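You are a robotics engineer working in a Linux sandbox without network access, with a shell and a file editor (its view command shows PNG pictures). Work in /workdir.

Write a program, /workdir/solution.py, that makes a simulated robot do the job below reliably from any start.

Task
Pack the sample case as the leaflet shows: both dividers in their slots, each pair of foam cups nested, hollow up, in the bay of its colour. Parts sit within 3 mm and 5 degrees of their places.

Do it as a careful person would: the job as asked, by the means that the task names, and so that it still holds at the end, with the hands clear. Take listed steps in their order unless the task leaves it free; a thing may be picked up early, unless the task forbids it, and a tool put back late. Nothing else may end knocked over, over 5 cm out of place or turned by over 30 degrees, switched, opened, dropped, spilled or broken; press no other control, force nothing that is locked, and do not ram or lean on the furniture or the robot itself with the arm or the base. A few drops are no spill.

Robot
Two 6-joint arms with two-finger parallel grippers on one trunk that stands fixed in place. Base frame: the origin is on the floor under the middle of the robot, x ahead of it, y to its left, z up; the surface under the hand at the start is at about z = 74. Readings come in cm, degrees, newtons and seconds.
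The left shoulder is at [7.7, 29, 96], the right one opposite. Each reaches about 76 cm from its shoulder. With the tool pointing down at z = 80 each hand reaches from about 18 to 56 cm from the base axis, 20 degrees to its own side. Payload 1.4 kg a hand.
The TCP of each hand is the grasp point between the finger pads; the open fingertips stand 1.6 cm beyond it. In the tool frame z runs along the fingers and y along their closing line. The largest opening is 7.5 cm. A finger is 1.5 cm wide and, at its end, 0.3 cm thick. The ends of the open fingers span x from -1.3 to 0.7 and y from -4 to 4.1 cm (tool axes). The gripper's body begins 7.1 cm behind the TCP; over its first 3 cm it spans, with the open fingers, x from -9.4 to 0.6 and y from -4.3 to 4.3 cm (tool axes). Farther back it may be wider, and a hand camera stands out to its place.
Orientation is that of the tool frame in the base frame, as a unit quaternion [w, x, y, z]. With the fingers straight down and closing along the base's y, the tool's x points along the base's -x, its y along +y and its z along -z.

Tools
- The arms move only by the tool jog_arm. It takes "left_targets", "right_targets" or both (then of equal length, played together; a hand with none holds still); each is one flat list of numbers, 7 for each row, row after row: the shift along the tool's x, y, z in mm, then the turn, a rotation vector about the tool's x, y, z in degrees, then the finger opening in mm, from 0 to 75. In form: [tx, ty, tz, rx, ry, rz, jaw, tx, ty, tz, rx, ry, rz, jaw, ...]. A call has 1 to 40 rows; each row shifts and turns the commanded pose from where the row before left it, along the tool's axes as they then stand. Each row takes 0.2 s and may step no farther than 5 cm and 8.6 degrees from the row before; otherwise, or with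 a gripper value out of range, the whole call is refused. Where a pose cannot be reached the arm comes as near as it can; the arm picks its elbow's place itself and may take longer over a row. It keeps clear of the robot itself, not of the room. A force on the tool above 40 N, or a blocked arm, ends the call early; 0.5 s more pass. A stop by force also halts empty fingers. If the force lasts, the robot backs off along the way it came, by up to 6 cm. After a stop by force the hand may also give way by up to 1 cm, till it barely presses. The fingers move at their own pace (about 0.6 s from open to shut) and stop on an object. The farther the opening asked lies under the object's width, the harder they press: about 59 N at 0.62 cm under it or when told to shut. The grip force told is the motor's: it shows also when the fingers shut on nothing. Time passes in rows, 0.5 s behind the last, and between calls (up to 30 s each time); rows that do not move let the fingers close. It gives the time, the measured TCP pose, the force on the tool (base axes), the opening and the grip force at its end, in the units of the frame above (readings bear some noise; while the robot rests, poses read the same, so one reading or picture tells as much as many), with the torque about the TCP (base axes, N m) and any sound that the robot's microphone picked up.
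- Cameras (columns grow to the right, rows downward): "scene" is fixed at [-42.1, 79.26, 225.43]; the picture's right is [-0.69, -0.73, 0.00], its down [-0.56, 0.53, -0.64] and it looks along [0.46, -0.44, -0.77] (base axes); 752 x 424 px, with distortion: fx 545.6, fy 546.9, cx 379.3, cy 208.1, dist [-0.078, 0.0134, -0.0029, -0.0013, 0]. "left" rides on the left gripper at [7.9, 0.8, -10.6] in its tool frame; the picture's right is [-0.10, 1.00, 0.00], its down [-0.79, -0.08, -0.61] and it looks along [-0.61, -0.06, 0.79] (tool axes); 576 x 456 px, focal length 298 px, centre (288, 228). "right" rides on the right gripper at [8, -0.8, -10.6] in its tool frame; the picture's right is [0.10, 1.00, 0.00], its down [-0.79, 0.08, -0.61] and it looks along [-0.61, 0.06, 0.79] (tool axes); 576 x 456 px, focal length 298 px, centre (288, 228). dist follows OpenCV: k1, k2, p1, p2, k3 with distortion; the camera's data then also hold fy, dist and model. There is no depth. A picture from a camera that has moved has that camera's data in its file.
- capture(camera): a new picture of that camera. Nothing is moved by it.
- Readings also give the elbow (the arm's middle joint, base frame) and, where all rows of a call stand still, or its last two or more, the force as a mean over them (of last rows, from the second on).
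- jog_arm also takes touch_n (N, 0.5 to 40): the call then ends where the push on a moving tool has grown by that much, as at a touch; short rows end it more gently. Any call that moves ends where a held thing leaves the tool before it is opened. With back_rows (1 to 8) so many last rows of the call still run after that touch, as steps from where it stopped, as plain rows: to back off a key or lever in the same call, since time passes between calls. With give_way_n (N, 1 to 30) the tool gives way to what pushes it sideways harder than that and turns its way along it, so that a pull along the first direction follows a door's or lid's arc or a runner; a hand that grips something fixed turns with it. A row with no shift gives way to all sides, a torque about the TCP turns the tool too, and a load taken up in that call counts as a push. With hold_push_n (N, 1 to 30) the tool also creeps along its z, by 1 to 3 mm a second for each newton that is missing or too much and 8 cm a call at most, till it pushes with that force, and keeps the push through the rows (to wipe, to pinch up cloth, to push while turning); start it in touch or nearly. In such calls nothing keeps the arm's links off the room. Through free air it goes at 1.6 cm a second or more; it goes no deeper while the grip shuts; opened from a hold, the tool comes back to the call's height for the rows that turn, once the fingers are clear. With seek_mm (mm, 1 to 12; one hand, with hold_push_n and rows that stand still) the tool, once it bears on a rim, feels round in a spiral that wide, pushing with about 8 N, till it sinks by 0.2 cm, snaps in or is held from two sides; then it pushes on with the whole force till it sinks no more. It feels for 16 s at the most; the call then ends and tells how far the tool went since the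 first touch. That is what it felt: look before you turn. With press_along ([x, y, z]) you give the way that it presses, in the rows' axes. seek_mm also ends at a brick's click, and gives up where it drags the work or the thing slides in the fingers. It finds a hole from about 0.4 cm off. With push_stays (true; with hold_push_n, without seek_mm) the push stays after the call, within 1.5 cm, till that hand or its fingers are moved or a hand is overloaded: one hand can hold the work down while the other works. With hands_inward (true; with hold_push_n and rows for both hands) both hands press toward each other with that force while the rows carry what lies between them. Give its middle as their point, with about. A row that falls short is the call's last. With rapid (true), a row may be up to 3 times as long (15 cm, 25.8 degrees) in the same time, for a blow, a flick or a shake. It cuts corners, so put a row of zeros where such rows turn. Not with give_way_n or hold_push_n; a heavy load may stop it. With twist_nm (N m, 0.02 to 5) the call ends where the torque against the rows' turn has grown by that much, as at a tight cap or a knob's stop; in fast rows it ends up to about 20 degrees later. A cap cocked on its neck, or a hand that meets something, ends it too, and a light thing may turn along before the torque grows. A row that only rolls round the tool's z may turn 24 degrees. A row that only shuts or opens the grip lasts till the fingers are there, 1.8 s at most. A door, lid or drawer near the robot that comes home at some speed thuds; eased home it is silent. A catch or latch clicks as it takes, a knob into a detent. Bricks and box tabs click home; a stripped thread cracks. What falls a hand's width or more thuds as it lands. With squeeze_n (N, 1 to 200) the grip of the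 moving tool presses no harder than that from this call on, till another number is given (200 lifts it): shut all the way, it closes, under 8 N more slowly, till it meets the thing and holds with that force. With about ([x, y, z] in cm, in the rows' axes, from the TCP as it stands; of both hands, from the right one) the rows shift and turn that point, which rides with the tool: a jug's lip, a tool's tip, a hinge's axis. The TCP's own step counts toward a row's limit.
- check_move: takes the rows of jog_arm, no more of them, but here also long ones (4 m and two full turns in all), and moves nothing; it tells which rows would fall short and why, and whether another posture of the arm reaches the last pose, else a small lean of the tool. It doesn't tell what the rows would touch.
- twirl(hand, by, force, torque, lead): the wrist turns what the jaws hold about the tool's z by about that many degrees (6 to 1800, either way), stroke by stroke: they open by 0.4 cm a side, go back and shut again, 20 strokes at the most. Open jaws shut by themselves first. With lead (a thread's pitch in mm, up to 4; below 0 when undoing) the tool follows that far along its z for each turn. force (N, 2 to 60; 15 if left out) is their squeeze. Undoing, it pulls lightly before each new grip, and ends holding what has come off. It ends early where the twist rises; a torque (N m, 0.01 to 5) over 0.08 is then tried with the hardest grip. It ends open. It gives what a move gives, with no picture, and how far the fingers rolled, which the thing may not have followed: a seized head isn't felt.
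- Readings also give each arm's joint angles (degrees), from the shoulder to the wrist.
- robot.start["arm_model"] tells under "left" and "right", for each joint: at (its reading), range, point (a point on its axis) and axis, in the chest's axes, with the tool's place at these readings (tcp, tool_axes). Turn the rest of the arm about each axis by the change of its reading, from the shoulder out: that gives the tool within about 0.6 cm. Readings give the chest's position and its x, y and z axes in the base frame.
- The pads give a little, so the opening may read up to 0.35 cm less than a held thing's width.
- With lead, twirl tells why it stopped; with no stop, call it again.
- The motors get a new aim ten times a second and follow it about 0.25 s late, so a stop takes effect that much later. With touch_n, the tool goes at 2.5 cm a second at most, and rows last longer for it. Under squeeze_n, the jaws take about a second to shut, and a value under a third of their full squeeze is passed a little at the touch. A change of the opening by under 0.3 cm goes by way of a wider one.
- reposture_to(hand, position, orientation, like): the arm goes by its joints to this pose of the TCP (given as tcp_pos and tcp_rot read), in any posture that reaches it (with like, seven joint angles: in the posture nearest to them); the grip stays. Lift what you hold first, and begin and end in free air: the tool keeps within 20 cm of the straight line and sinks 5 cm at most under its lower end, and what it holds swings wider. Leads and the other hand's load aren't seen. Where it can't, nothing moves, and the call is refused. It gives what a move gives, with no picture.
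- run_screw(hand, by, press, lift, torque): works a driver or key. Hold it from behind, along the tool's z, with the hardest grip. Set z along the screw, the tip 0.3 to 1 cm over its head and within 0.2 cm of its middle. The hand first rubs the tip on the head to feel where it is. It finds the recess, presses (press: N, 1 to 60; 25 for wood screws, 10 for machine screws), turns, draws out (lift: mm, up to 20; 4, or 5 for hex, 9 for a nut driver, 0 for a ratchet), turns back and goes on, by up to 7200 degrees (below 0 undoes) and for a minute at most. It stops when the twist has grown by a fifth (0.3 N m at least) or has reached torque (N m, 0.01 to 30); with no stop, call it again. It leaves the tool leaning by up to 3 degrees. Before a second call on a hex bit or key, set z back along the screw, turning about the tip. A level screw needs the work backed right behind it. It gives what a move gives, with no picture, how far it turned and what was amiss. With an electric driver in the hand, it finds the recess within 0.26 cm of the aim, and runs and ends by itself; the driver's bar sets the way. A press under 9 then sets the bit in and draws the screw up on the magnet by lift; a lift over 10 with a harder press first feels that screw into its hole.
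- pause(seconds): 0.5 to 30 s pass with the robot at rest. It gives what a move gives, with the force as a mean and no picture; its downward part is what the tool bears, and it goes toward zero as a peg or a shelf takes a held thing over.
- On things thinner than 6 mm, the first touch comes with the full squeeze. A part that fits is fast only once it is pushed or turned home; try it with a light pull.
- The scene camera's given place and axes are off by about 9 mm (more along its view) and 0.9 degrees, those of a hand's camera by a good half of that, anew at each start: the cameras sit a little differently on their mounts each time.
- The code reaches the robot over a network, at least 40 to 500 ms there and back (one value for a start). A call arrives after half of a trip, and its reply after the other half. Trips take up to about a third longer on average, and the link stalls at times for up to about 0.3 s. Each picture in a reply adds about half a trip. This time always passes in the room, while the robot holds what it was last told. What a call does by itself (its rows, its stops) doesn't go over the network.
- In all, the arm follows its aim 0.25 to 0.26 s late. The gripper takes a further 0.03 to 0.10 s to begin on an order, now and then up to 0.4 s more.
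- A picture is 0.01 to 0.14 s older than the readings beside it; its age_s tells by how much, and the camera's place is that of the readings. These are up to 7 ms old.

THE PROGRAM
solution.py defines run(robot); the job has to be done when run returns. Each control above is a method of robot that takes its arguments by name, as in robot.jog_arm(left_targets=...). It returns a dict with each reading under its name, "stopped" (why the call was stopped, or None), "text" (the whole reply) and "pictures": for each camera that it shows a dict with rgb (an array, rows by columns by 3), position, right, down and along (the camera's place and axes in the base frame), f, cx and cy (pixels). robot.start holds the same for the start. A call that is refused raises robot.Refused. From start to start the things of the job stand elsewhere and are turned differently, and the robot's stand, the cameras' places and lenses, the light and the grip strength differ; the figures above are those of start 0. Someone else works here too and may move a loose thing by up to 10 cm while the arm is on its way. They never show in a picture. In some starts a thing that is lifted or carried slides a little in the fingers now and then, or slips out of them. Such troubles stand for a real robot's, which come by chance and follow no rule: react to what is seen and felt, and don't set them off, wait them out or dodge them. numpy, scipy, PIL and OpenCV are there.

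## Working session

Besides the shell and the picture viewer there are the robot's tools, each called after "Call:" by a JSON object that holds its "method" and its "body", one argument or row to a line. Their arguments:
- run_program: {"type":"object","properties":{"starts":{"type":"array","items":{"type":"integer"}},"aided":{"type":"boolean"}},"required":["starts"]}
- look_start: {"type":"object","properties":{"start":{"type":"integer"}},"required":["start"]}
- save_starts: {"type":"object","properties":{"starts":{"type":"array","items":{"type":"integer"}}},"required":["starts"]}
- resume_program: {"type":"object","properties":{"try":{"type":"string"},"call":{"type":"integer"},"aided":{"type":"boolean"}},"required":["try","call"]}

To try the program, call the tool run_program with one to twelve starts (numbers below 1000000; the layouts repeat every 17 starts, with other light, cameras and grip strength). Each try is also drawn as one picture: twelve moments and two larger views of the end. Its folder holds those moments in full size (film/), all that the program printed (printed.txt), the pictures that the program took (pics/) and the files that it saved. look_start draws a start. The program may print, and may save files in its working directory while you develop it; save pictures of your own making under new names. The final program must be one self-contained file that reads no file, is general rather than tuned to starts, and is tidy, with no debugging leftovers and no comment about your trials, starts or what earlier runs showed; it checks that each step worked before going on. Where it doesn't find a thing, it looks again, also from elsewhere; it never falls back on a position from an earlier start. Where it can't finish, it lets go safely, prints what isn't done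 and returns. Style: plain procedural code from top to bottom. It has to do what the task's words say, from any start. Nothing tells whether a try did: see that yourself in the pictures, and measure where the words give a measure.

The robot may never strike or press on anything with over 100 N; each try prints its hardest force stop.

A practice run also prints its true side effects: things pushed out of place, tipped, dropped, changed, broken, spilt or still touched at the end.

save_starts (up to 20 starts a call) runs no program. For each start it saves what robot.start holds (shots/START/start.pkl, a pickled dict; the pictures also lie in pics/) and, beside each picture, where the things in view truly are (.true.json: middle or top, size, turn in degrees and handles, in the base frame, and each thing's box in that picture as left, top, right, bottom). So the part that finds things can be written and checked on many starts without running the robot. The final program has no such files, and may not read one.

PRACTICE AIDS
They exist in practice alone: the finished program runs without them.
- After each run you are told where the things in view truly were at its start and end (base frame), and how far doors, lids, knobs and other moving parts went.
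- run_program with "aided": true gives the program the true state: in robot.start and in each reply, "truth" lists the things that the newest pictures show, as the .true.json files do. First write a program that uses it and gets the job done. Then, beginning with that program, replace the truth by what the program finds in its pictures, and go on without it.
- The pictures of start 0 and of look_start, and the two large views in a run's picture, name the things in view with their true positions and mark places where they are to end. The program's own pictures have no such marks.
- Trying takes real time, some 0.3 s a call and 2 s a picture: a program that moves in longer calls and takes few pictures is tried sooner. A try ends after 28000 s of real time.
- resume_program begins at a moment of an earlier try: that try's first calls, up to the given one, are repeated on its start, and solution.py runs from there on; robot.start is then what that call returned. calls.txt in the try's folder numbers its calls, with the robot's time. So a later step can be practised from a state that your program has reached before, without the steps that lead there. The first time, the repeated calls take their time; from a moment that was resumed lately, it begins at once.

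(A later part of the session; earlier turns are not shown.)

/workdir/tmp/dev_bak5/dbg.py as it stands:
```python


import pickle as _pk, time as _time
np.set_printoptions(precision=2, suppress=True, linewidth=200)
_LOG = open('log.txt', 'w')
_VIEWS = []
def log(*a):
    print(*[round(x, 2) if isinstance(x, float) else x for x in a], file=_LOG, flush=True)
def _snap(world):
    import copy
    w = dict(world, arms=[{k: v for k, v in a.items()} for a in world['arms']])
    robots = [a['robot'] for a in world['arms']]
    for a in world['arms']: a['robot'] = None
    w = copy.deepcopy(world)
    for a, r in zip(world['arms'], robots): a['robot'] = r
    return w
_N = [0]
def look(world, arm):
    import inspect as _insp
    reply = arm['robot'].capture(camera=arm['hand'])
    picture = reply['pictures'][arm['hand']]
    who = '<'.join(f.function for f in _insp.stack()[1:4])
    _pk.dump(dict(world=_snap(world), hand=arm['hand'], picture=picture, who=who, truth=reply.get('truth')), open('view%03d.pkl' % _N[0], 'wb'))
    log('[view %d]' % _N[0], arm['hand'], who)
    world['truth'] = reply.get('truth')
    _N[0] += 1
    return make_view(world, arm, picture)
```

Call:
{"method": "run_program", "body": {
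  "starts": [100,101,102,103,104,105,106,107,108,109,110,111],
  "aided": true
}}

```text
start 100: the program ran to its end; ended at 854 s after 508 calls; force stops 0; side effects: none; picture: runs/023_start100/film.png
truly, at the start (base frame, cm): slotted divider middle [26.2, 5.5, 77.0], turned -90.0 degrees; slotted divider middle [22.7, 5.5, 77.0], turned -90.0 degrees; foam cup middle [49.9, 30.9, 76.6], turned 81.0 degrees; foam cup middle [30.0, -14.5, 76.6], turned -10.0 degrees; foam cup middle [46.0, -34.0, 76.6], turned -57.0 degrees; foam cup middle [22.6, 40.0, 76.6], turned 163.0 degrees; foam cup middle [44.0, -14.5, 76.6], turned 4.0 degrees; foam cup middle [32.7, 24.5, 76.6], turned -86.0 degrees; foam cup middle [48.0, 47.5, 76.6], turned 138.0 degrees; foam cup middle [26.6, -31.8, 76.6], turned -120.0 degrees; sample case middle [41.0, 5.5, 77.3], turned -90.0 degrees; sample case board middle [37.0, 5.5, 75.1], turned -90.0 degrees
truly, at the end (base frame, cm): slotted divider middle [41.1, 5.5, 77.4], turned -90.0 degrees; slotted divider middle [41.0, 5.6, 77.4], turned 0.0 degrees; foam cup middle [46.8, 11.4, 77.6], turned 91.0 degrees; foam cup middle [46.8, 11.4, 77.0], turned -89.0 degrees; foam cup middle [46.7, -0.3, 77.0], turned -90.0 degrees; foam cup middle [46.8, -0.3, 77.6], turned -91.0 degrees; foam cup middle [35.2, 11.3, 77.0], turned 89.0 degrees; foam cup middle [35.2, 11.3, 77.6], turned -90.0 degrees; foam cup middle [35.2, -0.2, 77.0], turned 90.0 degrees; foam cup middle [35.2, -0.2, 77.6], turned -90.0 degrees; sample case middle [41.0, 5.5, 77.3], turned -90.0 degrees; sample case board middle [37.0, 5.5, 75.1], turned -90.0 degrees; sample case leaflet middle [70.1, -4.9, 87.3], turned -97.0 degrees
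The case is packed.

start 101: the program ran to its end; ended at 710 s after 594 calls; force stops 0; side effects: none; picture: runs/023_start101/film.png
truly, at the start (base frame, cm): slotted divider middle [31.2, 0.5, 77.0], turned -90.0 degrees; slotted divider middle [27.7, 0.5, 77.0], turned -90.0 degrees; foam cup middle [47.7, 19.8, 76.6], turned -169.0 degrees; foam cup middle [35.0, -19.5, 76.6], turned -10.0 degrees; foam cup middle [57.5, -35.5, 76.6], turned 35.0 degrees; foam cup middle [35.2, 36.6, 76.6], turned 34.0 degrees; foam cup middle [54.1, -18.5, 76.6], turned -81.0 degrees; foam cup middle [35.0, 20.5, 76.6], turned 84.0 degrees; foam cup middle [54.9, 37.6, 76.6], turned 16.0 degrees; foam cup middle [33.4, -42.3, 76.6], turned -33.0 degrees; sample case board middle [42.0, 0.5, 75.1], turned -90.0 degrees; sample case middle [46.0, 0.5, 77.3], turned -90.0 degrees
truly, at the end (base frame, cm): slotted divider middle [46.0, 0.5, 77.4], turned -90.0 degrees; slotted divider middle [46.1, 0.5, 77.4], turned 0.0 degrees; foam cup middle [51.8, 6.3, 77.6], turned -90.0 degrees; foam cup middle [51.8, 6.4, 77.0], turned -90.0 degrees; foam cup middle [51.8, -5.2, 77.6], turned 90.0 degrees; foam cup middle [51.8, -5.2, 77.0], turned 90.0 degrees; foam cup middle [40.2, 6.4, 77.6], turned -90.0 degrees; foam cup middle [40.2, 6.4, 77.0], turned 90.0 degrees; foam cup middle [40.2, -5.2, 77.0], turned -89.0 degrees; foam cup middle [40.2, -5.2, 77.6], turned 91.0 degrees; sample case middle [46.0, 0.5, 77.3], turned -90.0 degrees; sample case board middle [42.0, 0.5, 75.1], turned -90.0 degrees; sample case leaflet middle [75.7, 1.4, 87.3], turned -93.0 degrees
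Trouble: the fingers did not shut on the black cup as they should
The case is packed.

start 102: the program ran to its end; ended at 598 s after 485 calls; force stops 0; side effects: none; picture: runs/023_start102/film.png
truly, at the start (base frame, cm): slotted divider middle [31.2, -4.5, 77.0], turned -90.0 degrees; slotted divider middle [27.7, -4.5, 77.0], turned -90.0 degrees; foam cup middle [49.1, 20.0, 76.6], turned 113.0 degrees; foam cup middle [33.1, -23.6, 76.6], turned 96.0 degrees; foam cup middle [52.4, -46.6, 76.6], turned -177.0 degrees; foam cup middle [34.4, 39.7, 76.3], turned 89.0 degrees; foam cup middle [49.0, -24.5, 76.6], turned 4.0 degrees; foam cup middle [28.3, 22.9, 76.6], turned -103.0 degrees; foam cup middle [52.3, 36.9, 76.6], turned -85.0 degrees; foam cup middle [32.1, -38.7, 76.6], turned -110.0 degrees; sample case board middle [42.0, -4.5, 75.1], turned -90.0 degrees; sample case middle [46.0, -4.5, 77.3], turned -90.0 degrees
truly, at the end (base frame, cm): slotted divider middle [46.0, -4.5, 77.4], turned -90.0 degrees; slotted divider middle [46.1, -4.5, 77.4], turned -180.0 degrees; foam cup middle [51.8, 1.3, 77.0], turned 90.0 degrees; foam cup middle [51.8, 1.3, 77.6], turned 90.0 degrees; foam cup middle [51.8, -10.2, 77.6], turned -90.0 degrees; foam cup middle [51.8, -10.3, 77.0], turned -90.0 degrees; foam cup middle [40.1, 1.4, 77.6], turned 90.0 degrees; foam cup middle [40.1, 1.4, 77.0], turned -92.0 degrees; foam cup middle [40.2, -10.3, 77.0], turned -90.0 degrees; foam cup middle [40.2, -10.3, 77.6], turned -90.0 degrees; sample case middle [46.0, -4.5, 77.3], turned -90.0 degrees; sample case board middle [42.0, -4.5, 75.1], turned -90.0 degrees; sample case leaflet middle [75.1, -13.5, 87.3], turned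 -87.0 degrees
The case is packed.

start 103: the program ran to its end; ended at 793 s after 577 calls; force stops 0; side effects: none; picture: runs/023_start103/film.png
truly, at the start (base frame, cm): slotted divider middle [26.2, -9.5, 77.0], turned -90.0 degrees; slotted divider middle [22.7, -9.5, 77.0], turned -90.0 degrees; foam cup middle [44.0, 10.5, 76.6], turned -90.0 degrees; foam cup middle [28.8, -36.2, 76.6], turned -57.0 degrees; foam cup middle [47.6, -47.2, 76.6], turned -154.0 degrees; foam cup middle [28.2, 25.6, 76.6], turned -144.0 degrees; foam cup middle [44.0, -29.5, 76.6], turned 4.0 degrees; foam cup middle [30.0, 10.5, 76.6], turned 84.0 degrees; foam cup middle [47.2, 29.9, 76.6], turned -157.0 degrees; foam cup middle [28.6, -53.6, 76.3], turned 158.0 degrees; sample case middle [41.0, -9.5, 77.3], turned -90.0 degrees; sample case board middle [37.0, -9.5, 75.1], turned -90.0 degrees; sample case leaflet middle [70.0, -16.1, 87.3], turned -86.0 degrees
truly, at the end (base frame, cm): slotted divider middle [41.0, -9.5, 77.4], turned -90.0 degrees; slotted divider middle [41.1, -9.5, 77.4], turned 180.0 degrees; foam cup middle [46.9, -3.7, 77.0], turned -91.0 degrees; foam cup middle [46.9, -3.8, 77.6], turned 90.0 degrees; foam cup middle [46.7, -15.4, 77.6], turned -89.0 degrees; foam cup middle [46.7, -15.4, 77.0], turned -88.0 degrees; foam cup middle [35.2, -3.8, 77.0], turned 89.0 degrees; foam cup middle [35.2, -3.7, 77.7], turned 91.0 degrees; foam cup middle [35.2, -15.2, 77.0], turned 90.0 degrees; foam cup middle [35.2, -15.2, 77.6], turned -90.0 degrees; sample case middle [41.0, -9.5, 77.3], turned -90.0 degrees; sample case board middle [37.0, -9.5, 75.1], turned -90.0 degrees; sample case leaflet middle [70.0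, -16.1, 87.3], turned -86.0 degrees
The case is packed.

start 104: the program ran to its end; ended at 693 s after 506 calls; force stops 0; side effects: none; picture: runs/023_start104/film.png
truly, at the start (base frame, cm): slotted divider middle [26.2, 10.5, 77.0], turned -90.0 degrees; slotted divider middle [22.7, 10.5, 77.0], turned -90.0 degrees; foam cup middle [44.0, 30.5, 76.6], turned -90.0 degrees; foam cup middle [30.0, -9.5, 76.6], turned -10.0 degrees; foam cup middle [48.8, -28.0, 76.6], turned 171.0 degrees; foam cup middle [26.3, 47.9, 76.6], turned 20.0 degrees; foam cup middle [50.1, -14.9, 76.6], turned -172.0 degrees; foam cup middle [28.3, 32.9, 76.6], turned 156.0 degrees; foam cup middle [47.4, 46.6, 76.6], turned -155.0 degrees; foam cup middle [28.7, -31.9, 76.6], turned -169.0 degrees; sample case middle [41.0, 10.5, 77.3], turned -90.0 degrees; sample case board middle [37.0, 10.5, 75.1], turned -90.0 degrees; sample case leaflet middle [70.1, 3.4, 87.3], turned -83.0 degrees
truly, at the end (base frame, cm): slotted divider middle [41.0, 10.6, 77.4], turned -90.0 degrees; slotted divider middle [41.0, 10.6, 77.4], turned 0.0 degrees; foam cup middle [46.8, 16.3, 77.6], turned -90.0 degrees; foam cup middle [46.8, 16.3, 77.0], turned -90.0 degrees; foam cup middle [46.9, 4.8, 77.0], turned -90.0 degrees; foam cup middle [46.9, 4.8, 77.6], turned -90.0 degrees; foam cup middle [35.3, 16.3, 77.0], turned -91.0 degrees; foam cup middle [35.3, 16.3, 77.6], turned 90.0 degrees; foam cup middle [35.2, 4.9, 77.6], turned 91.0 degrees; sample case middle [41.0, 10.5, 77.3], turned -90.0 degrees; sample case board middle [37.0, 10.5, 75.1], turned -90.0 degrees; sample case leaflet middle [70.1, 3.4, 87.3], turned -83.0 degrees
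The case is packed.

start 105: the program ran to its end; ended at 668 s after 534 calls; force stops 0; side effects: none; picture: runs/023_start105/film.png
truly, at the start (base frame, cm): slotted divider middle [36.2, 10.5, 77.0], turned -90.0 degrees; slotted divider middle [32.7, 10.5, 77.0], turned -90.0 degrees; foam cup middle [54.0, 30.5, 76.6], turned -90.0 degrees; foam cup middle [40.0, -9.5, 76.6], turned -10.0 degrees; foam cup middle [56.7, -31.5, 76.6], turned 46.0 degrees; foam cup middle [35.0, 50.1, 76.6], turned -153.0 degrees; foam cup middle [54.0, -9.5, 76.6], turned 4.0 degrees; foam cup middle [40.0, 30.5, 76.6], turned 84.0 degrees; foam cup middle [50.8, 52.6, 76.6], turned -84.0 degrees; foam cup middle [40.4, -27.6, 76.6], turned 89.0 degrees
truly, at the end (base frame, cm): slotted divider middle [51.0, 10.5, 77.4], turned -90.0 degrees; slotted divider middle [50.9, 10.5, 77.4], turned 0.0 degrees; foam cup middle [56.8, 16.3, 77.6], turned -90.0 degrees; foam cup middle [56.8, 16.3, 77.0], turned 90.0 degrees; foam cup middle [56.8, 4.7, 77.0], turned 90.0 degrees; foam cup middle [56.8, 4.7, 77.6], turned 90.0 degrees; foam cup middle [45.2, 16.3, 77.6], turned 90.0 degrees; foam cup middle [45.2, 16.2, 77.0], turned 90.0 degrees; foam cup middle [45.2, 4.8, 77.0], turned -89.0 degrees; foam cup middle [45.2, 4.8, 77.6], turned 91.0 degrees; sample case middle [51.0, 10.5, 77.3], turned -90.0 degrees; sample case board middle [47.0, 10.5, 75.1], turned -90.0 degrees; sample case leaflet middle [75.7, 21.1, 87.3], turned -89.0 degrees
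The case is packed.

start 106: the program ran to its end; ended at 672 s after 533 calls; force stops 0; side effects: none; picture: runs/023_start106/film.png
truly, at the start (base frame, cm): slotted divider middle [31.2, 5.5, 77.0], turned -90.0 degrees; slotted divider middle [27.7, 5.5, 77.0], turned -90.0 degrees; foam cup middle [49.0, 25.5, 76.6], turned -90.0 degrees; foam cup middle [35.0, -14.5, 76.6], turned -10.0 degrees; foam cup middle [52.7, -29.7, 76.6], turned -120.0 degrees; foam cup middle [28.1, 41.4, 76.6], turned -78.0 degrees; foam cup middle [49.0, -14.5, 76.6], turned 4.0 degrees; foam cup middle [31.8, 28.8, 76.6], turned -2.0 degrees; foam cup middle [51.6, 38.3, 76.6], turned -160.0 degrees; foam cup middle [35.0, -28.0, 76.6], turned 131.0 degrees; sample case board middle [42.0, 5.5, 75.1], turned -90.0 degrees; sample case middle [46.0, 5.5, 77.3], turned -90.0 degrees; sample case leaflet middle [70.3, 11.5, 87.3], turned -88.0 degrees
truly, at the end (base frame, cm): slotted divider middle [46.0, 5.5, 77.4], turned -90.0 degrees; slotted divider middle [46.0, 5.6, 77.4], turned 0.0 degrees; foam cup middle [51.8, 11.2, 77.6], turned -90.0 degrees; foam cup middle [51.7, 11.2, 77.0], turned 90.0 degrees; foam cup middle [51.8, -0.3, 77.0], turned -89.0 degrees; foam cup middle [51.8, -0.3, 77.6], turned 91.0 degrees; foam cup middle [40.1, 11.3, 77.0], turned 89.0 degrees; foam cup middle [40.2, 11.3, 77.6], turned 89.0 degrees; foam cup middle [40.2, -0.2, 77.0], turned 90.0 degrees; foam cup middle [40.1, -0.2, 77.6], turned 90.0 degrees; sample case middle [46.0, 5.5, 77.3], turned -90.0 degrees; sample case board middle [42.0, 5.5, 75.1], turned -90.0 degrees; sample case leaflet middle [70.3, 11.5, 87.3], turned -88.0 degrees
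Trouble: the black cup is not where it was
The case is packed.

start 107: the program ran to its end; ended at 814 s after 535 calls; force stops 0; side effects: none; picture: runs/023_start107/film.png
truly, at the start (base frame, cm): slotted divider middle [21.2, 5.5, 77.0], turned -90.0 degrees; slotted divider middle [17.7, 5.5, 77.0], turned -90.0 degrees; foam cup middle [39.0, 25.5, 76.6], turned -90.0 degrees; foam cup middle [25.0, -14.5, 76.6], turned -10.0 degrees; foam cup middle [42.1, -30.1, 76.6], turned 178.0 degrees; foam cup middle [22.8, 41.8, 76.6], turned -14.0 degrees; foam cup middle [39.7, -17.6, 76.6], turned 103.0 degrees; foam cup middle [25.0, 25.5, 76.6], turned 84.0 degrees; foam cup middle [46.4, 38.9, 76.6], turned 113.0 degrees; foam cup middle [20.3, -34.2, 76.6], turned -37.0 degrees; sample case middle [36.0, 5.5, 77.3], turned -90.0 degrees; sample case board middle [32.0, 5.5, 75.1], turned -90.0 degrees; sample case leaflet middle [61.7, -4.0, 87.3], turned -95.0 degrees
truly, at the end (base frame, cm): slotted divider middle [36.0, 5.5, 77.4], turned -90.0 degrees; slotted divider middle [36.0, 5.6, 77.4], turned 0.0 degrees; foam cup middle [41.8, 11.2, 77.6], turned -89.0 degrees; foam cup middle [41.8, 11.3, 77.0], turned -90.0 degrees; foam cup middle [41.8, -0.2, 77.0], turned -88.0 degrees; foam cup middle [41.8, -0.2, 77.7], turned -90.0 degrees; foam cup middle [30.2, 11.3, 77.6], turned 90.0 degrees; foam cup middle [30.1, 11.3, 77.0], turned 91.0 degrees; foam cup middle [30.2, -0.2, 77.0], turned 90.0 degrees; foam cup middle [30.2, -0.3, 77.6], turned -90.0 degrees; sample case middle [36.0, 5.5, 77.3], turned -90.0 degrees; sample case board middle [32.0, 5.5, 75.1], turned -90.0 degrees; sample case leaflet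 middle [61.7, -4.0, 87.3], turned -95.0 degrees
The case is packed.

start 108: the program ran to its end; ended at 715 s after 532 calls; force stops 0; side effects: none; picture: runs/023_start108/film.png
truly, at the start (base frame, cm): slotted divider middle [26.2, 0.5, 77.0], turned -90.0 degrees; slotted divider middle [22.7, 0.5, 77.0], turned -90.0 degrees; foam cup middle [44.8, 26.7, 76.6], turned -59.0 degrees; foam cup middle [30.0, -19.5, 76.6], turned -10.0 degrees; foam cup middle [48.9, -33.3, 76.6], turned 117.0 degrees; foam cup middle [24.0, 35.0, 76.6], turned 127.0 degrees; foam cup middle [44.0, -19.5, 76.6], turned 4.0 degrees; foam cup middle [30.0, 20.5, 76.6], turned 84.0 degrees; foam cup middle [41.0, 44.4, 76.4], turned 88.0 degrees; foam cup middle [30.2, -37.5, 76.6], turned 73.0 degrees; sample case middle [41.0, 0.5, 77.3], turned -90.0 degrees; sample case board middle [37.0, 0.5, 75.1], turned -90.0 degrees; sample case leaflet middle [69.6, -7.6, 87.3], turned -94.0 degrees
truly, at the end (base frame, cm): slotted divider middle [41.0, 0.5, 77.4], turned -90.0 degrees; slotted divider middle [40.9, 0.5, 77.4], turned -180.0 degrees; foam cup middle [46.9, 6.4, 77.6], turned -90.0 degrees; foam cup middle [46.9, 6.4, 77.0], turned -89.0 degrees; foam cup middle [46.8, -5.3, 77.6], turned 90.0 degrees; foam cup middle [46.8, -5.3, 77.0], turned -90.0 degrees; foam cup middle [35.3, 6.2, 77.0], turned 89.0 degrees; foam cup middle [35.3, 6.2, 77.6], turned 89.0 degrees; foam cup middle [35.3, -5.3, 77.0], turned -90.0 degrees; foam cup middle [35.4, -5.4, 77.6], turned -90.0 degrees; sample case middle [41.0, 0.5, 77.3], turned -90.0 degrees; sample case board middle [37.0, 0.5, 75.1], turned -90.0 degrees; sample case leaflet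 middle [69.6, -7.6, 87.3], turned -94.0 degrees
Trouble: the pink cup is not where it was
The case is packed.

start 109: the program ran to its end; ended at 813 s after 579 calls; force stops 0; side effects: none; picture: runs/023_start109/film.png
truly, at the start (base frame, cm): slotted divider middle [26.2, 5.5, 77.0], turned -90.0 degrees; slotted divider middle [22.7, 5.5, 77.0], turned -90.0 degrees; foam cup middle [45.2, 29.0, 76.6], turned -37.0 degrees; foam cup middle [30.0, -14.5, 76.6], turned -10.0 degrees; foam cup middle [48.4, -34.8, 76.6], turned 95.0 degrees; foam cup middle [28.7, 40.7, 76.6], turned 141.0 degrees; foam cup middle [47.2, -15.4, 76.6], turned -1.0 degrees; foam cup middle [30.0, 25.5, 76.6], turned 84.0 degrees; foam cup middle [48.7, 43.2, 76.6], turned 9.0 degrees; foam cup middle [22.4, -27.5, 76.6], turned -173.0 degrees; sample case middle [41.0, 5.5, 77.3], turned -90.0 degrees; sample case board middle [37.0, 5.5, 75.1], turned -90.0 degrees; sample case leaflet middle [70.0, 3.7, 87.3], turned -79.0 degrees
truly, at the end (base frame, cm): slotted divider middle [41.1, 5.5, 77.4], turned -90.0 degrees; slotted divider middle [41.1, 5.5, 77.4], turned 0.0 degrees; foam cup middle [46.8, 11.3, 77.6], turned -90.0 degrees; foam cup middle [46.8, 11.3, 77.0], turned -91.0 degrees; foam cup middle [47.0, -0.3, 77.0], turned 90.0 degrees; foam cup middle [47.0, -0.3, 77.6], turned 91.0 degrees; foam cup middle [35.3, 11.2, 77.0], turned 91.0 degrees; foam cup middle [35.2, 11.3, 77.6], turned 91.0 degrees; foam cup middle [35.2, -0.2, 77.0], turned -89.0 degrees; foam cup middle [35.1, -0.2, 77.7], turned 90.0 degrees; sample case middle [41.0, 5.5, 77.3], turned -90.0 degrees; sample case board middle [37.0, 5.5, 75.1],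 turned -90.0 degrees; sample case leaflet middle [70.0, 3.7, 87.3], turned -79.0 degrees
Trouble: the fingers did not shut on the pink cup as they should
The case is packed.

start 110: the program ran to its end; ended at 702 s after 560 calls; force stops 0; side effects: none; picture: runs/023_start110/film.png
truly, at the start (base frame, cm): slotted divider middle [31.2, -9.5, 77.0], turned -90.0 degrees; slotted divider middle [27.7, -9.5, 77.0], turned -90.0 degrees; foam cup middle [51.2, 10.2, 76.6], turned -90.0 degrees; foam cup middle [35.0, -29.5, 76.6], turned -10.0 degrees; foam cup middle [55.0, -48.3, 76.6], turned -134.0 degrees; foam cup middle [32.5, 26.0, 76.6], turned 129.0 degrees; foam cup middle [49.0, -29.5, 76.6], turned 4.0 degrees; foam cup middle [35.0, 10.5, 76.6], turned 84.0 degrees; foam cup middle [54.1, 23.8, 76.6], turned 121.0 degrees; foam cup middle [28.7, -46.6, 76.6], turned 26.0 degrees; sample case board middle [42.0, -9.5, 75.1], turned -90.0 degrees; sample case middle [46.0, -9.5, 77.3], turned -90.0 degrees
truly, at the end (base frame, cm): slotted divider middle [46.0, -9.5, 77.4], turned -90.0 degrees; slotted divider middle [46.1, -9.5, 77.4], turned 180.0 degrees; foam cup middle [51.9, -3.8, 77.6], turned -90.0 degrees; foam cup middle [51.8, -3.7, 77.0], turned 90.0 degrees; foam cup middle [51.8, -15.2, 77.0], turned -88.0 degrees; foam cup middle [51.8, -15.2, 77.6], turned 90.0 degrees; foam cup middle [40.2, -3.7, 77.0], turned 89.0 degrees; foam cup middle [40.2, -3.7, 77.6], turned 89.0 degrees; foam cup middle [40.2, -15.2, 77.6], turned 90.0 degrees; foam cup middle [40.2, -15.3, 77.0], turned 90.0 degrees; sample case middle [46.0, -9.5, 77.3], turned -90.0 degrees; sample case board middle [42.0, -9.5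, 75.1], turned -90.0 degrees; sample case leaflet middle [73.7, -7.2, 87.3], turned -97.0 degrees
Trouble: the black cup is not where it was
The case is packed.

start 111: the program ran to its end; ended at 740 s after 531 calls; force stops 0; side effects: none; picture: runs/023_start111/film.png
truly, at the start (base frame, cm): slotted divider middle [31.2, 0.5, 77.0], turned -90.0 degrees; slotted divider middle [27.7, 0.5, 77.0], turned -90.0 degrees; foam cup middle [49.0, 20.5, 76.6], turned -90.0 degrees; foam cup middle [35.0, -19.5, 76.6], turned -10.0 degrees; foam cup middle [57.1, -34.3, 76.6], turned 176.0 degrees; foam cup middle [30.4, 41.1, 76.6], turned -157.0 degrees; foam cup middle [49.0, -19.5, 76.6], turned 4.0 degrees; foam cup middle [35.0, 20.5, 76.6], turned 84.0 degrees; foam cup middle [55.4, 35.2, 76.6], turned 131.0 degrees; foam cup middle [27.3, -37.5, 76.6], turned 100.0 degrees; sample case board middle [42.0, 0.5, 75.1], turned -90.0 degrees; sample case middle [46.0, 0.5, 77.3], turned -90.0 degrees
truly, at the end (base frame, cm): slotted divider middle [45.9, 0.5, 77.4], turned -90.0 degrees; slotted divider middle [46.0, 0.5, 77.4], turned -180.0 degrees; foam cup middle [51.7, 6.3, 77.6], turned -90.0 degrees; foam cup middle [51.7, 6.3, 77.0], turned -90.0 degrees; foam cup middle [51.8, -5.2, 77.6], turned -90.0 degrees; foam cup middle [51.8, -5.2, 77.0], turned -90.0 degrees; foam cup middle [40.3, 6.4, 77.0], turned 90.0 degrees; foam cup middle [40.2, 6.3, 77.7], turned 90.0 degrees; foam cup middle [40.1, -5.2, 77.0], turned 90.0 degrees; foam cup middle [40.2, -5.2, 77.6], turned -90.0 degrees; sample case middle [46.0, 0.5, 77.3], turned -90.0 degrees; sample case board middle [42.0, 0.5, 75.1], turned -90.0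 degrees; sample case leaflet middle [75.6, 2.5, 87.3], turned -80.0 degrees
The case is packed.
```

```bash
cd /workdir; ls; ls dev; wc -l dev/p*.py dev/dbg.py; cat dev/build.sh; ls runs | tail -30
```

```text
__pycache__
dev
pics
runs
shots
solution.py
start0
tmp
base.py
build.sh
data.py
dbg.py
e1.py
e2.py
edge.py
lib.py
mkres.py
mont.py
move.py
old
p1_math.py
p2_move.py
p3_shapes.py
p4_see.py
p5_plan.py
p6_calib.py
p7_find.py
p8_grip.py
p9_track.py
pa_handle.py
pb_main.py
res.py
sub.py
sumr.sh
t1.py
t10.py
t11.py
t12.py
t13.py
t14.py
t15.py
t16.py
t17.py
t18.py
t19.py
t2.py
t20.py
t21.py
t22.py
t23.py
t24.py
t25.py
t26.py
t27.py
t28.py
t3.py
t30.py
t31.py
t32.py
t33.py
t34.py
t35.py
t36.py
t37.py
t38.py
t39.py
t4.py
t40.py
t41.py
t42.py
t43.py
t44.py
t45.py
t46.py
t47.py
t48.py
t49.py
t5.py
t50.py
t51.py
t52.py
t53.py
t54.py
t55.py
t56.py
t6.py
t60.py
t61.py
t62.py
t63.py
t64.py
t65.py
t66.py
t67.py
t68.py
t69.py
t7.py
t70.py
t71.py
t72.py
t73.py
t74.py
t75.py
t76.py
t77.py
t78.py
t79.py
t8.py
t80.py
t81.py
t82.py
t83.py
t84.py
t85.py
t86.py
t87.py
t9.py
tr.py
v.py
x3.py
x4.py
x5.py
x6.py
x7.py
x8.py
  219 dev/p1_math.py
   89 dev/p2_move.py
   86 dev/p3_shapes.py
  241 dev/p4_see.py
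  165 dev/p5_plan.py
  106 dev/p6_calib.py
  199 dev/p7_find.py
  196 dev/p8_grip.py
  238 dev/p9_track.py
  243 dev/pa_handle.py
  161 dev/pb_main.py
   40 dev/dbg.py
 1983 total
#!/bin/bash
cd /workdir/dev; cat p[0-9a-z]_*.py "$@" > ../solution.py; python3 -m py_compile ../solution.py
021_start43
021_start45
021_start46
021_start48
021_start50
021_start56
022_start20
022_start24
022_start40
022_start51
022_start52
022_start53
022_start54
022_start56
022_start59
022_start61
022_start64
022_start65
023_start100
023_start101
023_start102
023_start103
023_start104
023_start105
023_start106
023_start107
023_start108
023_start109
023_start110
023_start111
```

```bash
cd /workdir/dev; cat p1_math.py p2_move.py p3_shapes.py
```

```text
"""Pack the sample case: two crossed dividers, then a nested pair of foam cups in each bay.

Lengths are in cm and angles in degrees. Poses are 4 x 4 matrices in the robot's base frame, with z counted from the
board. Most pose functions take whole arrays of poses.
"""
import itertools

import cv2
import numpy as np
from scipy.optimize import least_squares
from scipy.spatial.transform import Rotation

HANDS = ('left', 'right')
UP = np.array([0.0, 0.0, 1.0])
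BOARD_HEIGHT = 74.8


class Trouble(Exception):
    """A step could not be done as planned."""


# ---------------------------------------------------------------- poses

def length(v):
    return np.linalg.norm(v, axis=-1)


def unit(v):
    return np.asarray(v, float) / (length(v)[..., None] + 1e-12)


def wrap(angle, half=180.0):
    return (angle + half) % (2 * half) - half


def stack(*columns):
    return np.stack(np.broadcast_arrays(*columns), axis=-1).astype(float)


def grid(*values):
    """Every combination of the values, as one array for each."""
    return [a.ravel() for a in np.meshgrid(*values, indexing='ij')]


def turn(x=0.0, y=0.0, z=0.0):
    """Pose that turns by the rotation vector (x, y, z)."""
    v = np.radians(stack(x, y, z))
    return pose(Rotation.from_rotvec(v.reshape(-1, 3)).as_matrix().reshape(v.shape + (3,)))


def shift(x=0.0, y=0.0, z=0.0):
    return pose(np.eye(3), stack(x, y, z))


def pose(R, p=(0, 0, 0)):
    R, p = np.asarray(R, float), np.asarray(p, float)
    T = np.zeros(np.broadcast_shapes(R.shape[:-2], p.shape[:-1]) + (4, 4))
    T[..., :3, :3], T[..., :3, 3], T[..., 3, 3] = R, p, 1
    return T


def inverse(T):
    return np.linalg.inv(T)


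def apply(T, points):
    origin = T[:3, 3] if T.ndim == 2 else T[..., None, :3, 3]
    return np.asarray(points, float) @ T[..., :3, :3].swapaxes(-1, -2) + origin


def nudged(T, step):
    """T shifted by step[:3] and turned about its own origin by step[3:], in the outer frame's axes."""
    step = np.asarray(step, float)
    R = turn(*np.moveaxis(step[..., 3:], -1, 0))[..., :3, :3]
    return pose(R @ T[..., :3, :3], T[..., :3, 3] + step[..., :3])


def offset(T, origin):
    """The step for which nudged(origin, step) is T."""
    R = T[..., :3, :3] @ origin[..., :3, :3].swapaxes(-1, -2)
    angles = np.degrees(Rotation.from_matrix(R.reshape(-1, 3, 3)).as_rotvec()).reshape(R.shape[:-1])
    return np.concatenate([T[..., :3, 3] - origin[..., :3, 3], angles], axis=-1)


def apart(A, B):
    """Distance and angle between two poses."""
    step = offset(A, B)
    return length(step[..., :3]), length(step[..., 3:])


def square(R):
    u, _, vt = np.linalg.svd(np.asarray(R, float))
    return u @ vt


def heading(T):
    return np.degrees(np.arctan2(T[..., 1, 0] - T[..., 0, 1], T[..., 0, 0] + T[..., 1, 1]))


def tilt_of(T):
    return np.degrees(np.arccos(np.clip(T[..., 2, 2], -1, 1)))


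def levelled(T, z=0.0):
    return shift(T[0, 3], T[1, 3], z) @ turn(z=heading(T))


def tool_at(x, y, z, yaw=0.0, pitch=0.0):
    """Fingers down, with the camera looking toward the heading yaw; pitch swings the fingers that way."""
    return shift(x, y, z) @ turn(z=yaw) @ turn(y=180 - np.asarray(pitch))


# ---------------------------------------------------------------- the arms

# What an arm's readings miss: joint zeros (6), place and tilt of its base (5), sag of the wrist (2) and the camera's
# seat (6), with the spreads to expect before anything is seen.
FLAW_USUAL = np.array([0, 0.6, 0, 0, 0, 0, 0, 0, 0.1, 0, -0.7, 0.4, 0.75, 0, 0, 0, 0, 0, 0])
FLAW_SPREAD = np.array([1.5, 1, 1, 3.5, 2.5, 2.5, 1.5, 1.5, 1.5, 0.7, 0.7, 0.2, 0.2, 0.5, 0.5, 0.5, 0.6, 0.6, 0.6])


def read_pose(reply, hand):
    w, x, y, z = reply[hand + '_tcp_rot']
    return pose(Rotation.from_quat([x, y, z, w]).as_matrix(), reply[hand + '_tcp_pos'] - BOARD_HEIGHT * UP)


def camera_pose(picture):
    axes = square(np.array([picture['right'], picture['down'], picture['along']]).T)
    return pose(axes, picture['position'] - BOARD_HEIGHT * UP)


def make_arm(robot, hand):
    """Link lengths and joint limits from the arm model, and the arm's state."""
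    start = robot.start
    model = start['arm_model'][hand]
    joints = [0, 1, 3, 4, 5, 6]
    chest = start['chest position'] - BOARD_HEIGHT * UP
    point = np.array(model['point'], float)[joints] + chest
    axis = np.array(model['axis'], float)[joints]
    tool = pose(square(np.array(model['tool_axes']).T), model['tcp'] + chest)
    wrist = point[4] + axis[4] * ((point[5] - point[4]) @ axis[4])
    side = unit(axis[1])
    arm = dict(robot=robot, hand=hand, side=1 if hand == 'left' else -1,
               base=np.r_[point[0, :2], point[1, 2]], reach=(point[1] - point[0]) @ np.cross(side, UP),
               links=length([point[2] - point[1], point[3] - point[2], wrist - point[3]]),
               wrist=apply(inverse(tool), wrist), flaws=FLAW_USUAL.copy(), read=read_pose(start, hand),
               jaw=75.0, width=start[hand + '_gripper_width'], thing=None, tips=None)
    sign = np.sign([axis[0, 2], 1, 1, 1, axis[4] @ np.cross(wrist - point[3], side), -axis[5] @ tool[:3, 2]])
    zero = np.array(model['at'])[joints] - sign * posture(arm, tool)
    arm['limits'] = np.sort((np.array(model['range'])[joints] - zero[:, None]) * sign[:, None], axis=1)
    arm['limits'][1:3, 0] = np.maximum(arm['limits'][1:3, 0], [-42, 15])
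    arm['seat'] = inverse(arm['read']) @ camera_pose(start['pictures'][hand])
    return arm


def posture(arm, T):
    """Joint angles (base, shoulder, elbow, wrist pitch, wrist yaw, roll) for a tool pose as it is read."""
    R = T[..., :3, :3]
    wrist = T[..., :3, 3] + R @ arm['wrist'] - arm['base']
    upper, fore, last = arm['links']
    swing = np.arctan2(wrist[..., 1], wrist[..., 0])
    local = np.cos(swing)[..., None] * R[..., 0, :] + np.sin(swing)[..., None] * R[..., 1, :]
    across = np.cos(swing)[..., None] * R[..., 1, :] - np.sin(swing)[..., None] * R[..., 0, :]
    pitch = np.arctan2(local[..., 2], R[..., 2, 2]) % (2 * np.pi)
    back = np.cos(pitch)[..., None] * local - np.sin(pitch)[..., None] * R[..., 2, :]
    r = length(wrist[..., :2]) - arm['reach'] - last * np.sin(pitch)
    h = wrist[..., 2] - last * np.cos(pitch)
    elbow = np.arccos(np.clip((r * r + h * h - upper ** 2 - fore ** 2) / (2 * upper * fore), -1, 1))
    shoulder = np.arctan2(r, h) - np.arctan2(fore * np.sin(elbow), upper + fore * np.cos(elbow))
    return wrap(np.degrees(stack(swing, shoulder, elbow, pitch - shoulder - elbow,
                                 np.arcsin(np.clip(across[..., 2], -1, 1)), np.arctan2(back[..., 1], back[..., 0]))))


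def skeleton(arm, q):
    """At joint angles q: the tool pose, the places of elbow, forearm's end and wrist, and the two wrist axes."""
    q = np.radians(q)
    out = stack(np.cos(q[..., 0]), np.sin(q[..., 0]), 0)
    side = stack(-out[..., 1], out[..., 0], 0)
    angles = np.cumsum(q[..., 1:4], axis=-1)[..., None]
    links = np.sin(angles) * out[..., None, :] + np.cos(angles) * UP
    places = (arm['base'] + arm['reach'] * out)[..., None, :] + np.cumsum(links * arm['links'][:, None], axis=-2)
    last, yaw, roll = links[..., 2, :], q[..., 4:5], q[..., 5:6]
    back = np.cross(side, last)
    y = np.cos(yaw) * side - np.sin(yaw) * last
    R = np.stack([np.cos(roll) * back - np.sin(roll) * y, np.sin(roll) * back + np.cos(roll) * y,
                  np.cos(yaw) * last + np.sin(yaw) * side], axis=-1)
    return pose(R, places[..., 2, :] - R @ arm['wrist']), places, np.stack([side, -back], axis=-2)


def joint_room(arm, read):
    """Degrees left to the nearest joint limit; below zero where the pose cannot be reached."""
    q = posture(arm, read)
    return np.minimum(q - arm['limits'][:, 0], arm['limits'][:, 1] - q).min(-1)


def mounting(arm):
    return nudged(pose(np.eye(3), arm['base']), np.r_[arm['flaws'][6:11], 0]) @ pose(np.eye(3), -arm['base'])


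def true_tool(arm, read=None):
    """Where the tool really is when it is read at the given pose (by default: now)."""
    read = arm['read'] if read is None else read
    q = posture(arm, read)
    _, places, axes = skeleton(arm, q)
    lever = apply(read, [[-3.5, 0, -11]]) - places[..., 1:, :]
    q[..., 3:5] += 0.1 * arm['flaws'][11:13] * np.cross(lever, axes)[..., 2]
    return mounting(arm) @ skeleton(arm, q + arm['flaws'][:6])[0]


def camera_seat(arm):
    """The camera's true pose in the tool frame."""
    return nudged(np.eye(4), arm['flaws'][13:]) @ arm['seat']


def reading_for(arm, T):
    """The pose that is read when the tool really is at T."""
    wanted = posture(arm, inverse(mounting(arm)) @ T)
    q = wanted - arm['flaws'][:6]
    q = q + wanted - posture(arm, inverse(mounting(arm)) @ true_tool(arm, skeleton(arm, q)[0]))
    return np.where((wanted[..., 2] > 10)[..., None, None], skeleton(arm, q)[0], shift(z=500))


# ---------------------------------------------------------------- moving

def rows_for(arm, poses):
    """The rows that lead from each pose to the next."""
    rows = offset(inverse(poses[:-1]) @ poses[1:], np.eye(4)) * [10, 10, 10, 1, 1, 1]
    return np.c_[rows, np.full(len(rows), arm['jaw'])]


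def play(arm, poses, **options):
    """Play the steps from each pose to the next as rows. Tells why the robot stopped them, if it did."""
    hand, rows = arm['hand'], rows_for(arm, poses)
    for k in range(0, len(rows), 40):
        reply = arm['robot'].jog_arm(**{hand + '_targets': rows[k:k + 40].ravel().tolist()}, **options)
        arm.update(read=read_pose(reply, hand), width=reply[hand + '_gripper_width'])
        if reply['stopped']:
            return reply['stopped']
    return None


def jog(arm, path=(), jaw=None, rest=0, **options):
    """Go through poses (as they are to be read), counted from the present reading. Tells why it stopped, if so.
    An arm that is held back on its way ceases to push."""
    if jaw is not None:
        arm['jaw'] = float(jaw)
    poses = np.array([arm['read'], *path])
    if len(path) and joint_room(arm, poses[1:]).min() < min(0.0, joint_room(arm, poses[0]) - 0.5):
        raise Trouble('a pose is out of reach')
    stopped = play(arm, np.concatenate([poses, poses[[-1] * rest]]), **options)
    distance, angle = apart(poses[-1], arm['read'])
    if not stopped and (distance > 1.4 or angle > 3):
        play(arm, np.array([poses[-1], *straight(poses[-1], arm['read'])]))
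        return 'it is held back'
    return stopped


def firmly(stopped):
    if stopped:
        raise Trouble(f'an arm did not get where it was sent ({stopped})')


def robot_agrees(arm, path):
    """Whether the robot would follow the poses all the way; it shuns its own body."""
    poses = np.array([arm['read'], *path[::-(1 + len(path) // 41)][::-1]])
    try:
        reply = arm['robot'].check_move(**{arm['hand'] + '_targets': rows_for(arm, poses).ravel().tolist()})
    except arm['robot'].Refused:
        return False
    if 'fall short' in reply['text']: log('   CHECK', reply['text'][:150], posture(arm, poses[-1]))
    return 'fall short' not in reply['text']


def straight(A, B, step=1.5):
    """Poses along the straight way from A to B, B included."""
    distance, angle = apart(A, B)
    count = int(np.ceil(max(distance / step, angle / min(3 * step, 6), 1)))
    return nudged(A, np.arange(1, count + 1)[:, None] / count * offset(B, A))


def sweep(arm, postures, step=3.0):
    """Poses that lead evenly through the given joint angles, gently at both ends."""
    fine = np.vstack([np.linspace(a, b, 20) for a, b in zip(postures, postures[1:])])
    poses = skeleton(arm, fine)[0]
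    distance, angle = apart(poses[1:], poses[:-1])
    gone = np.r_[0, np.cumsum(np.maximum(distance / step, angle / (2.2 * step)) + 1e-6)]
    speed = np.ones(int(np.ceil(gone[-1])) + 1)
    speed[[0, -1]] = 0.5
    marks = np.cumsum(speed) / speed.sum() * gone[-1]
    return skeleton(arm, stack(*[np.interp(marks, gone, joint) for joint in fine.T]))[0]


def slide(arm, T, step=1.5, **options):
    """Move the true tool straight to T."""
    return jog(arm, reading_for(arm, straight(true_tool(arm), T, step)), **options)


def settle(arm, T, within=0.06, lever=8.0, tries=8):
    """Work against the joints' friction until the true tool rests at T; errors of angle count at the given lever.
    Small steps come out unevenly, so each further try is content with a little less."""
    for k in range(tries):
        miss = offset(reading_for(arm, T), arm['read'])
        if max(length(miss[:3]), np.radians(length(miss[3:])) * lever) < within + 0.012 * k:
            return
        jog(arm, straight(arm['read'], nudged(arm['read'], max(0.9 - 0.1 * k, 0.6) * miss), 1.0), rest=1)


def set_jaw(arm, opening, **options):
    jog(arm, jaw=opening, rest=3, **options)


# ---------------------------------------------------------------- shapes
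# The case's frame lies under its middle, x pointing away from the robot. A cup's lies under its foot, x along the
# stripe. A divider's lies at its middle, x along it and z upward as it is packed.

CASE_OUT, CASE_IN, CASE_TOP, FLOOR = 11.78, 11.42, 5.0, 0.42
BAY, CARD, DISC, DISC_SHIFT = 5.79, 4.5, 3.07, 1.09
BAYS = BAY * stack(*grid([1, -1], [1, -1]), 0)
BAY_NAMES = ('black', 'pink', 'beige', 'white')
WALLS = [(turn(z=90 * k) @ shift(11.6, 0, 2.5), np.array([0.2, CASE_OUT, 2.5])) for k in range(4)]
RIBS = [(turn(z=90 * k) @ shift(11, 0, 2.4), np.array([0.4, 0.6, 2.4])) for k in range(4)]
PLATE = np.array([11.25, 0.15, 2.2])
CUP_OUTSIDE = np.array([[1.06, -0.06], [2.79, 0.65], [3.99, 1.67], [4.83, 2.9], [5.0, 3.69]])
CUP_INSIDE = np.array([[0.0, 0.6], [1.43, 0.65], [2.7, 1.17], [3.9, 2.12], [4.87, 3.47]])
CUP_RADIUS, CUP_TOP = CUP_OUTSIDE[-1]
CUP_BALL, STRIPE, NESTED = 5.42, 0.5, 0.64
# Sections of a finger: z, its two edges in x, and its inner and outer face beyond the jaws' opening.
FINGER = np.array([[1.58, -0.47, 0.62, 0.0, 0.27], [-1.09, -2.95, 0.62, 0.09, 0.75], [-3.5, -5.8, 0.62, 0.2, 1.77],
                   [-4.7, -9.7, 0.62, 0.25, 2.25], [-6.0, -9.9, 0.62, 0.3, 2.4]])
TIP, WIDE = FINGER[0, 0], 7.5


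def ring(radius, z, count):
    a = np.arange(count) * 2 * np.pi / count
    return stack(radius * np.cos(a), radius * np.sin(a), z)


def corners(half):
    return stack(*grid([-1, 1], [-1, 1], [-1, 1])) * half


def edge(a, b, side, step=0.5):
    """Samples of a straight edge as rows of point, direction, and the way to its marked (bright or inner) side."""
    a, b = np.asarray(a, float), np.asarray(b, float)
    n = max(1, int(length(b - a) / step))
    t = (np.arange(n)[:, None] + 0.5) / n
    return np.c_[a + t * (b - a), np.tile(unit(b - a), (n, 1)), np.tile(side, (n, 1))]


def moved_edges(T, edges):
    R = T[:3, :3]
    return np.c_[apply(T, edges[:, :3]), edges[:, 3:6] @ R.T, edges[:, 6:9] @ R.T]


def fourfold(edges):
    return np.vstack([moved_edges(turn(z=90 * k), edges) for k in range(4)])


def circle(radius, z, count, side):
    """Samples of a level circle like those of edge(), marked outward (1) or inward (-1)."""
    out = ring(1, 0, count)
    return np.c_[radius * out + z * UP, np.cross(UP, out), side * out]


def floor_edges():
    """The borders of the four cards in the case and of the colour discs on them."""
    card = fourfold(edge([CARD, -4.2, 0], [CARD, 4.2, 0], [-1, 0, 0]))
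    disc = moved_edges(shift(DISC_SHIFT), circle(DISC, 0, 32, 1))
    return np.vstack([moved_edges(shift(x, y, FLOOR + 0.04), np.vstack([card, disc])) for x, y, _ in BAYS])


def finger_section(z, width, side):
    """The four corners of a finger's cross-section at tool height z."""
    x0, x1, inner, outer = [np.interp(-z, -FINGER[:, 0], FINGER[:, k]) for k in range(1, 5)]
    return np.array([[x, side * (width / 2 + y), z] for x in (x0, x1) for y in (inner, outer)])


def finger_edges():
    """The outline of the wide open fingers as their own camera sees it."""
    edges = []
    for side in (-1, 1):
        tip, kink, root = [finger_section(z, WIDE, side) for z in FINGER[:3, 0]]
        edges += [edge(root[3], kink[3], [0, -side, 0], 0.35), edge(kink[3], tip[3], [0, -side, 0], 0.2),
                  edge(tip[3], (tip[2] + tip[3]) / 2, -UP, 0.02), edge(tip[2], tip[0], [0, side, 0], 0.25),
                  edge(tip[0], kink[0], [0, side, 0], 0.3)]
    return np.vstack(edges)


FLOOR_EDGES, FINGER_EDGES = floor_edges(), finger_edges()
OUTER_RIM = fourfold(edge([CASE_OUT, -11.3, CASE_TOP], [CASE_OUT, 11.3, CASE_TOP], [-1, 0, 0]))
INNER_RIM = fourfold(edge([CASE_IN, -11, CASE_TOP], [CASE_IN, 11, CASE_TOP], [1, 0, 0]))
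CUP_RIM = circle(CUP_RADIUS, CUP_TOP, 80, -1)
CUP_HULL = np.vstack([ring(r, z, int(7 * r) * 2) for r, z in CUP_OUTSIDE])
SKIN = {'cup': np.vstack([ring(r, z, int(5 * r)) for r, z in CUP_OUTSIDE[[0, 2, 4]]]),
        'divider': stack(*grid(np.linspace(-1, 1, 24), [0], [-1, 0, 1])) * PLATE}
```

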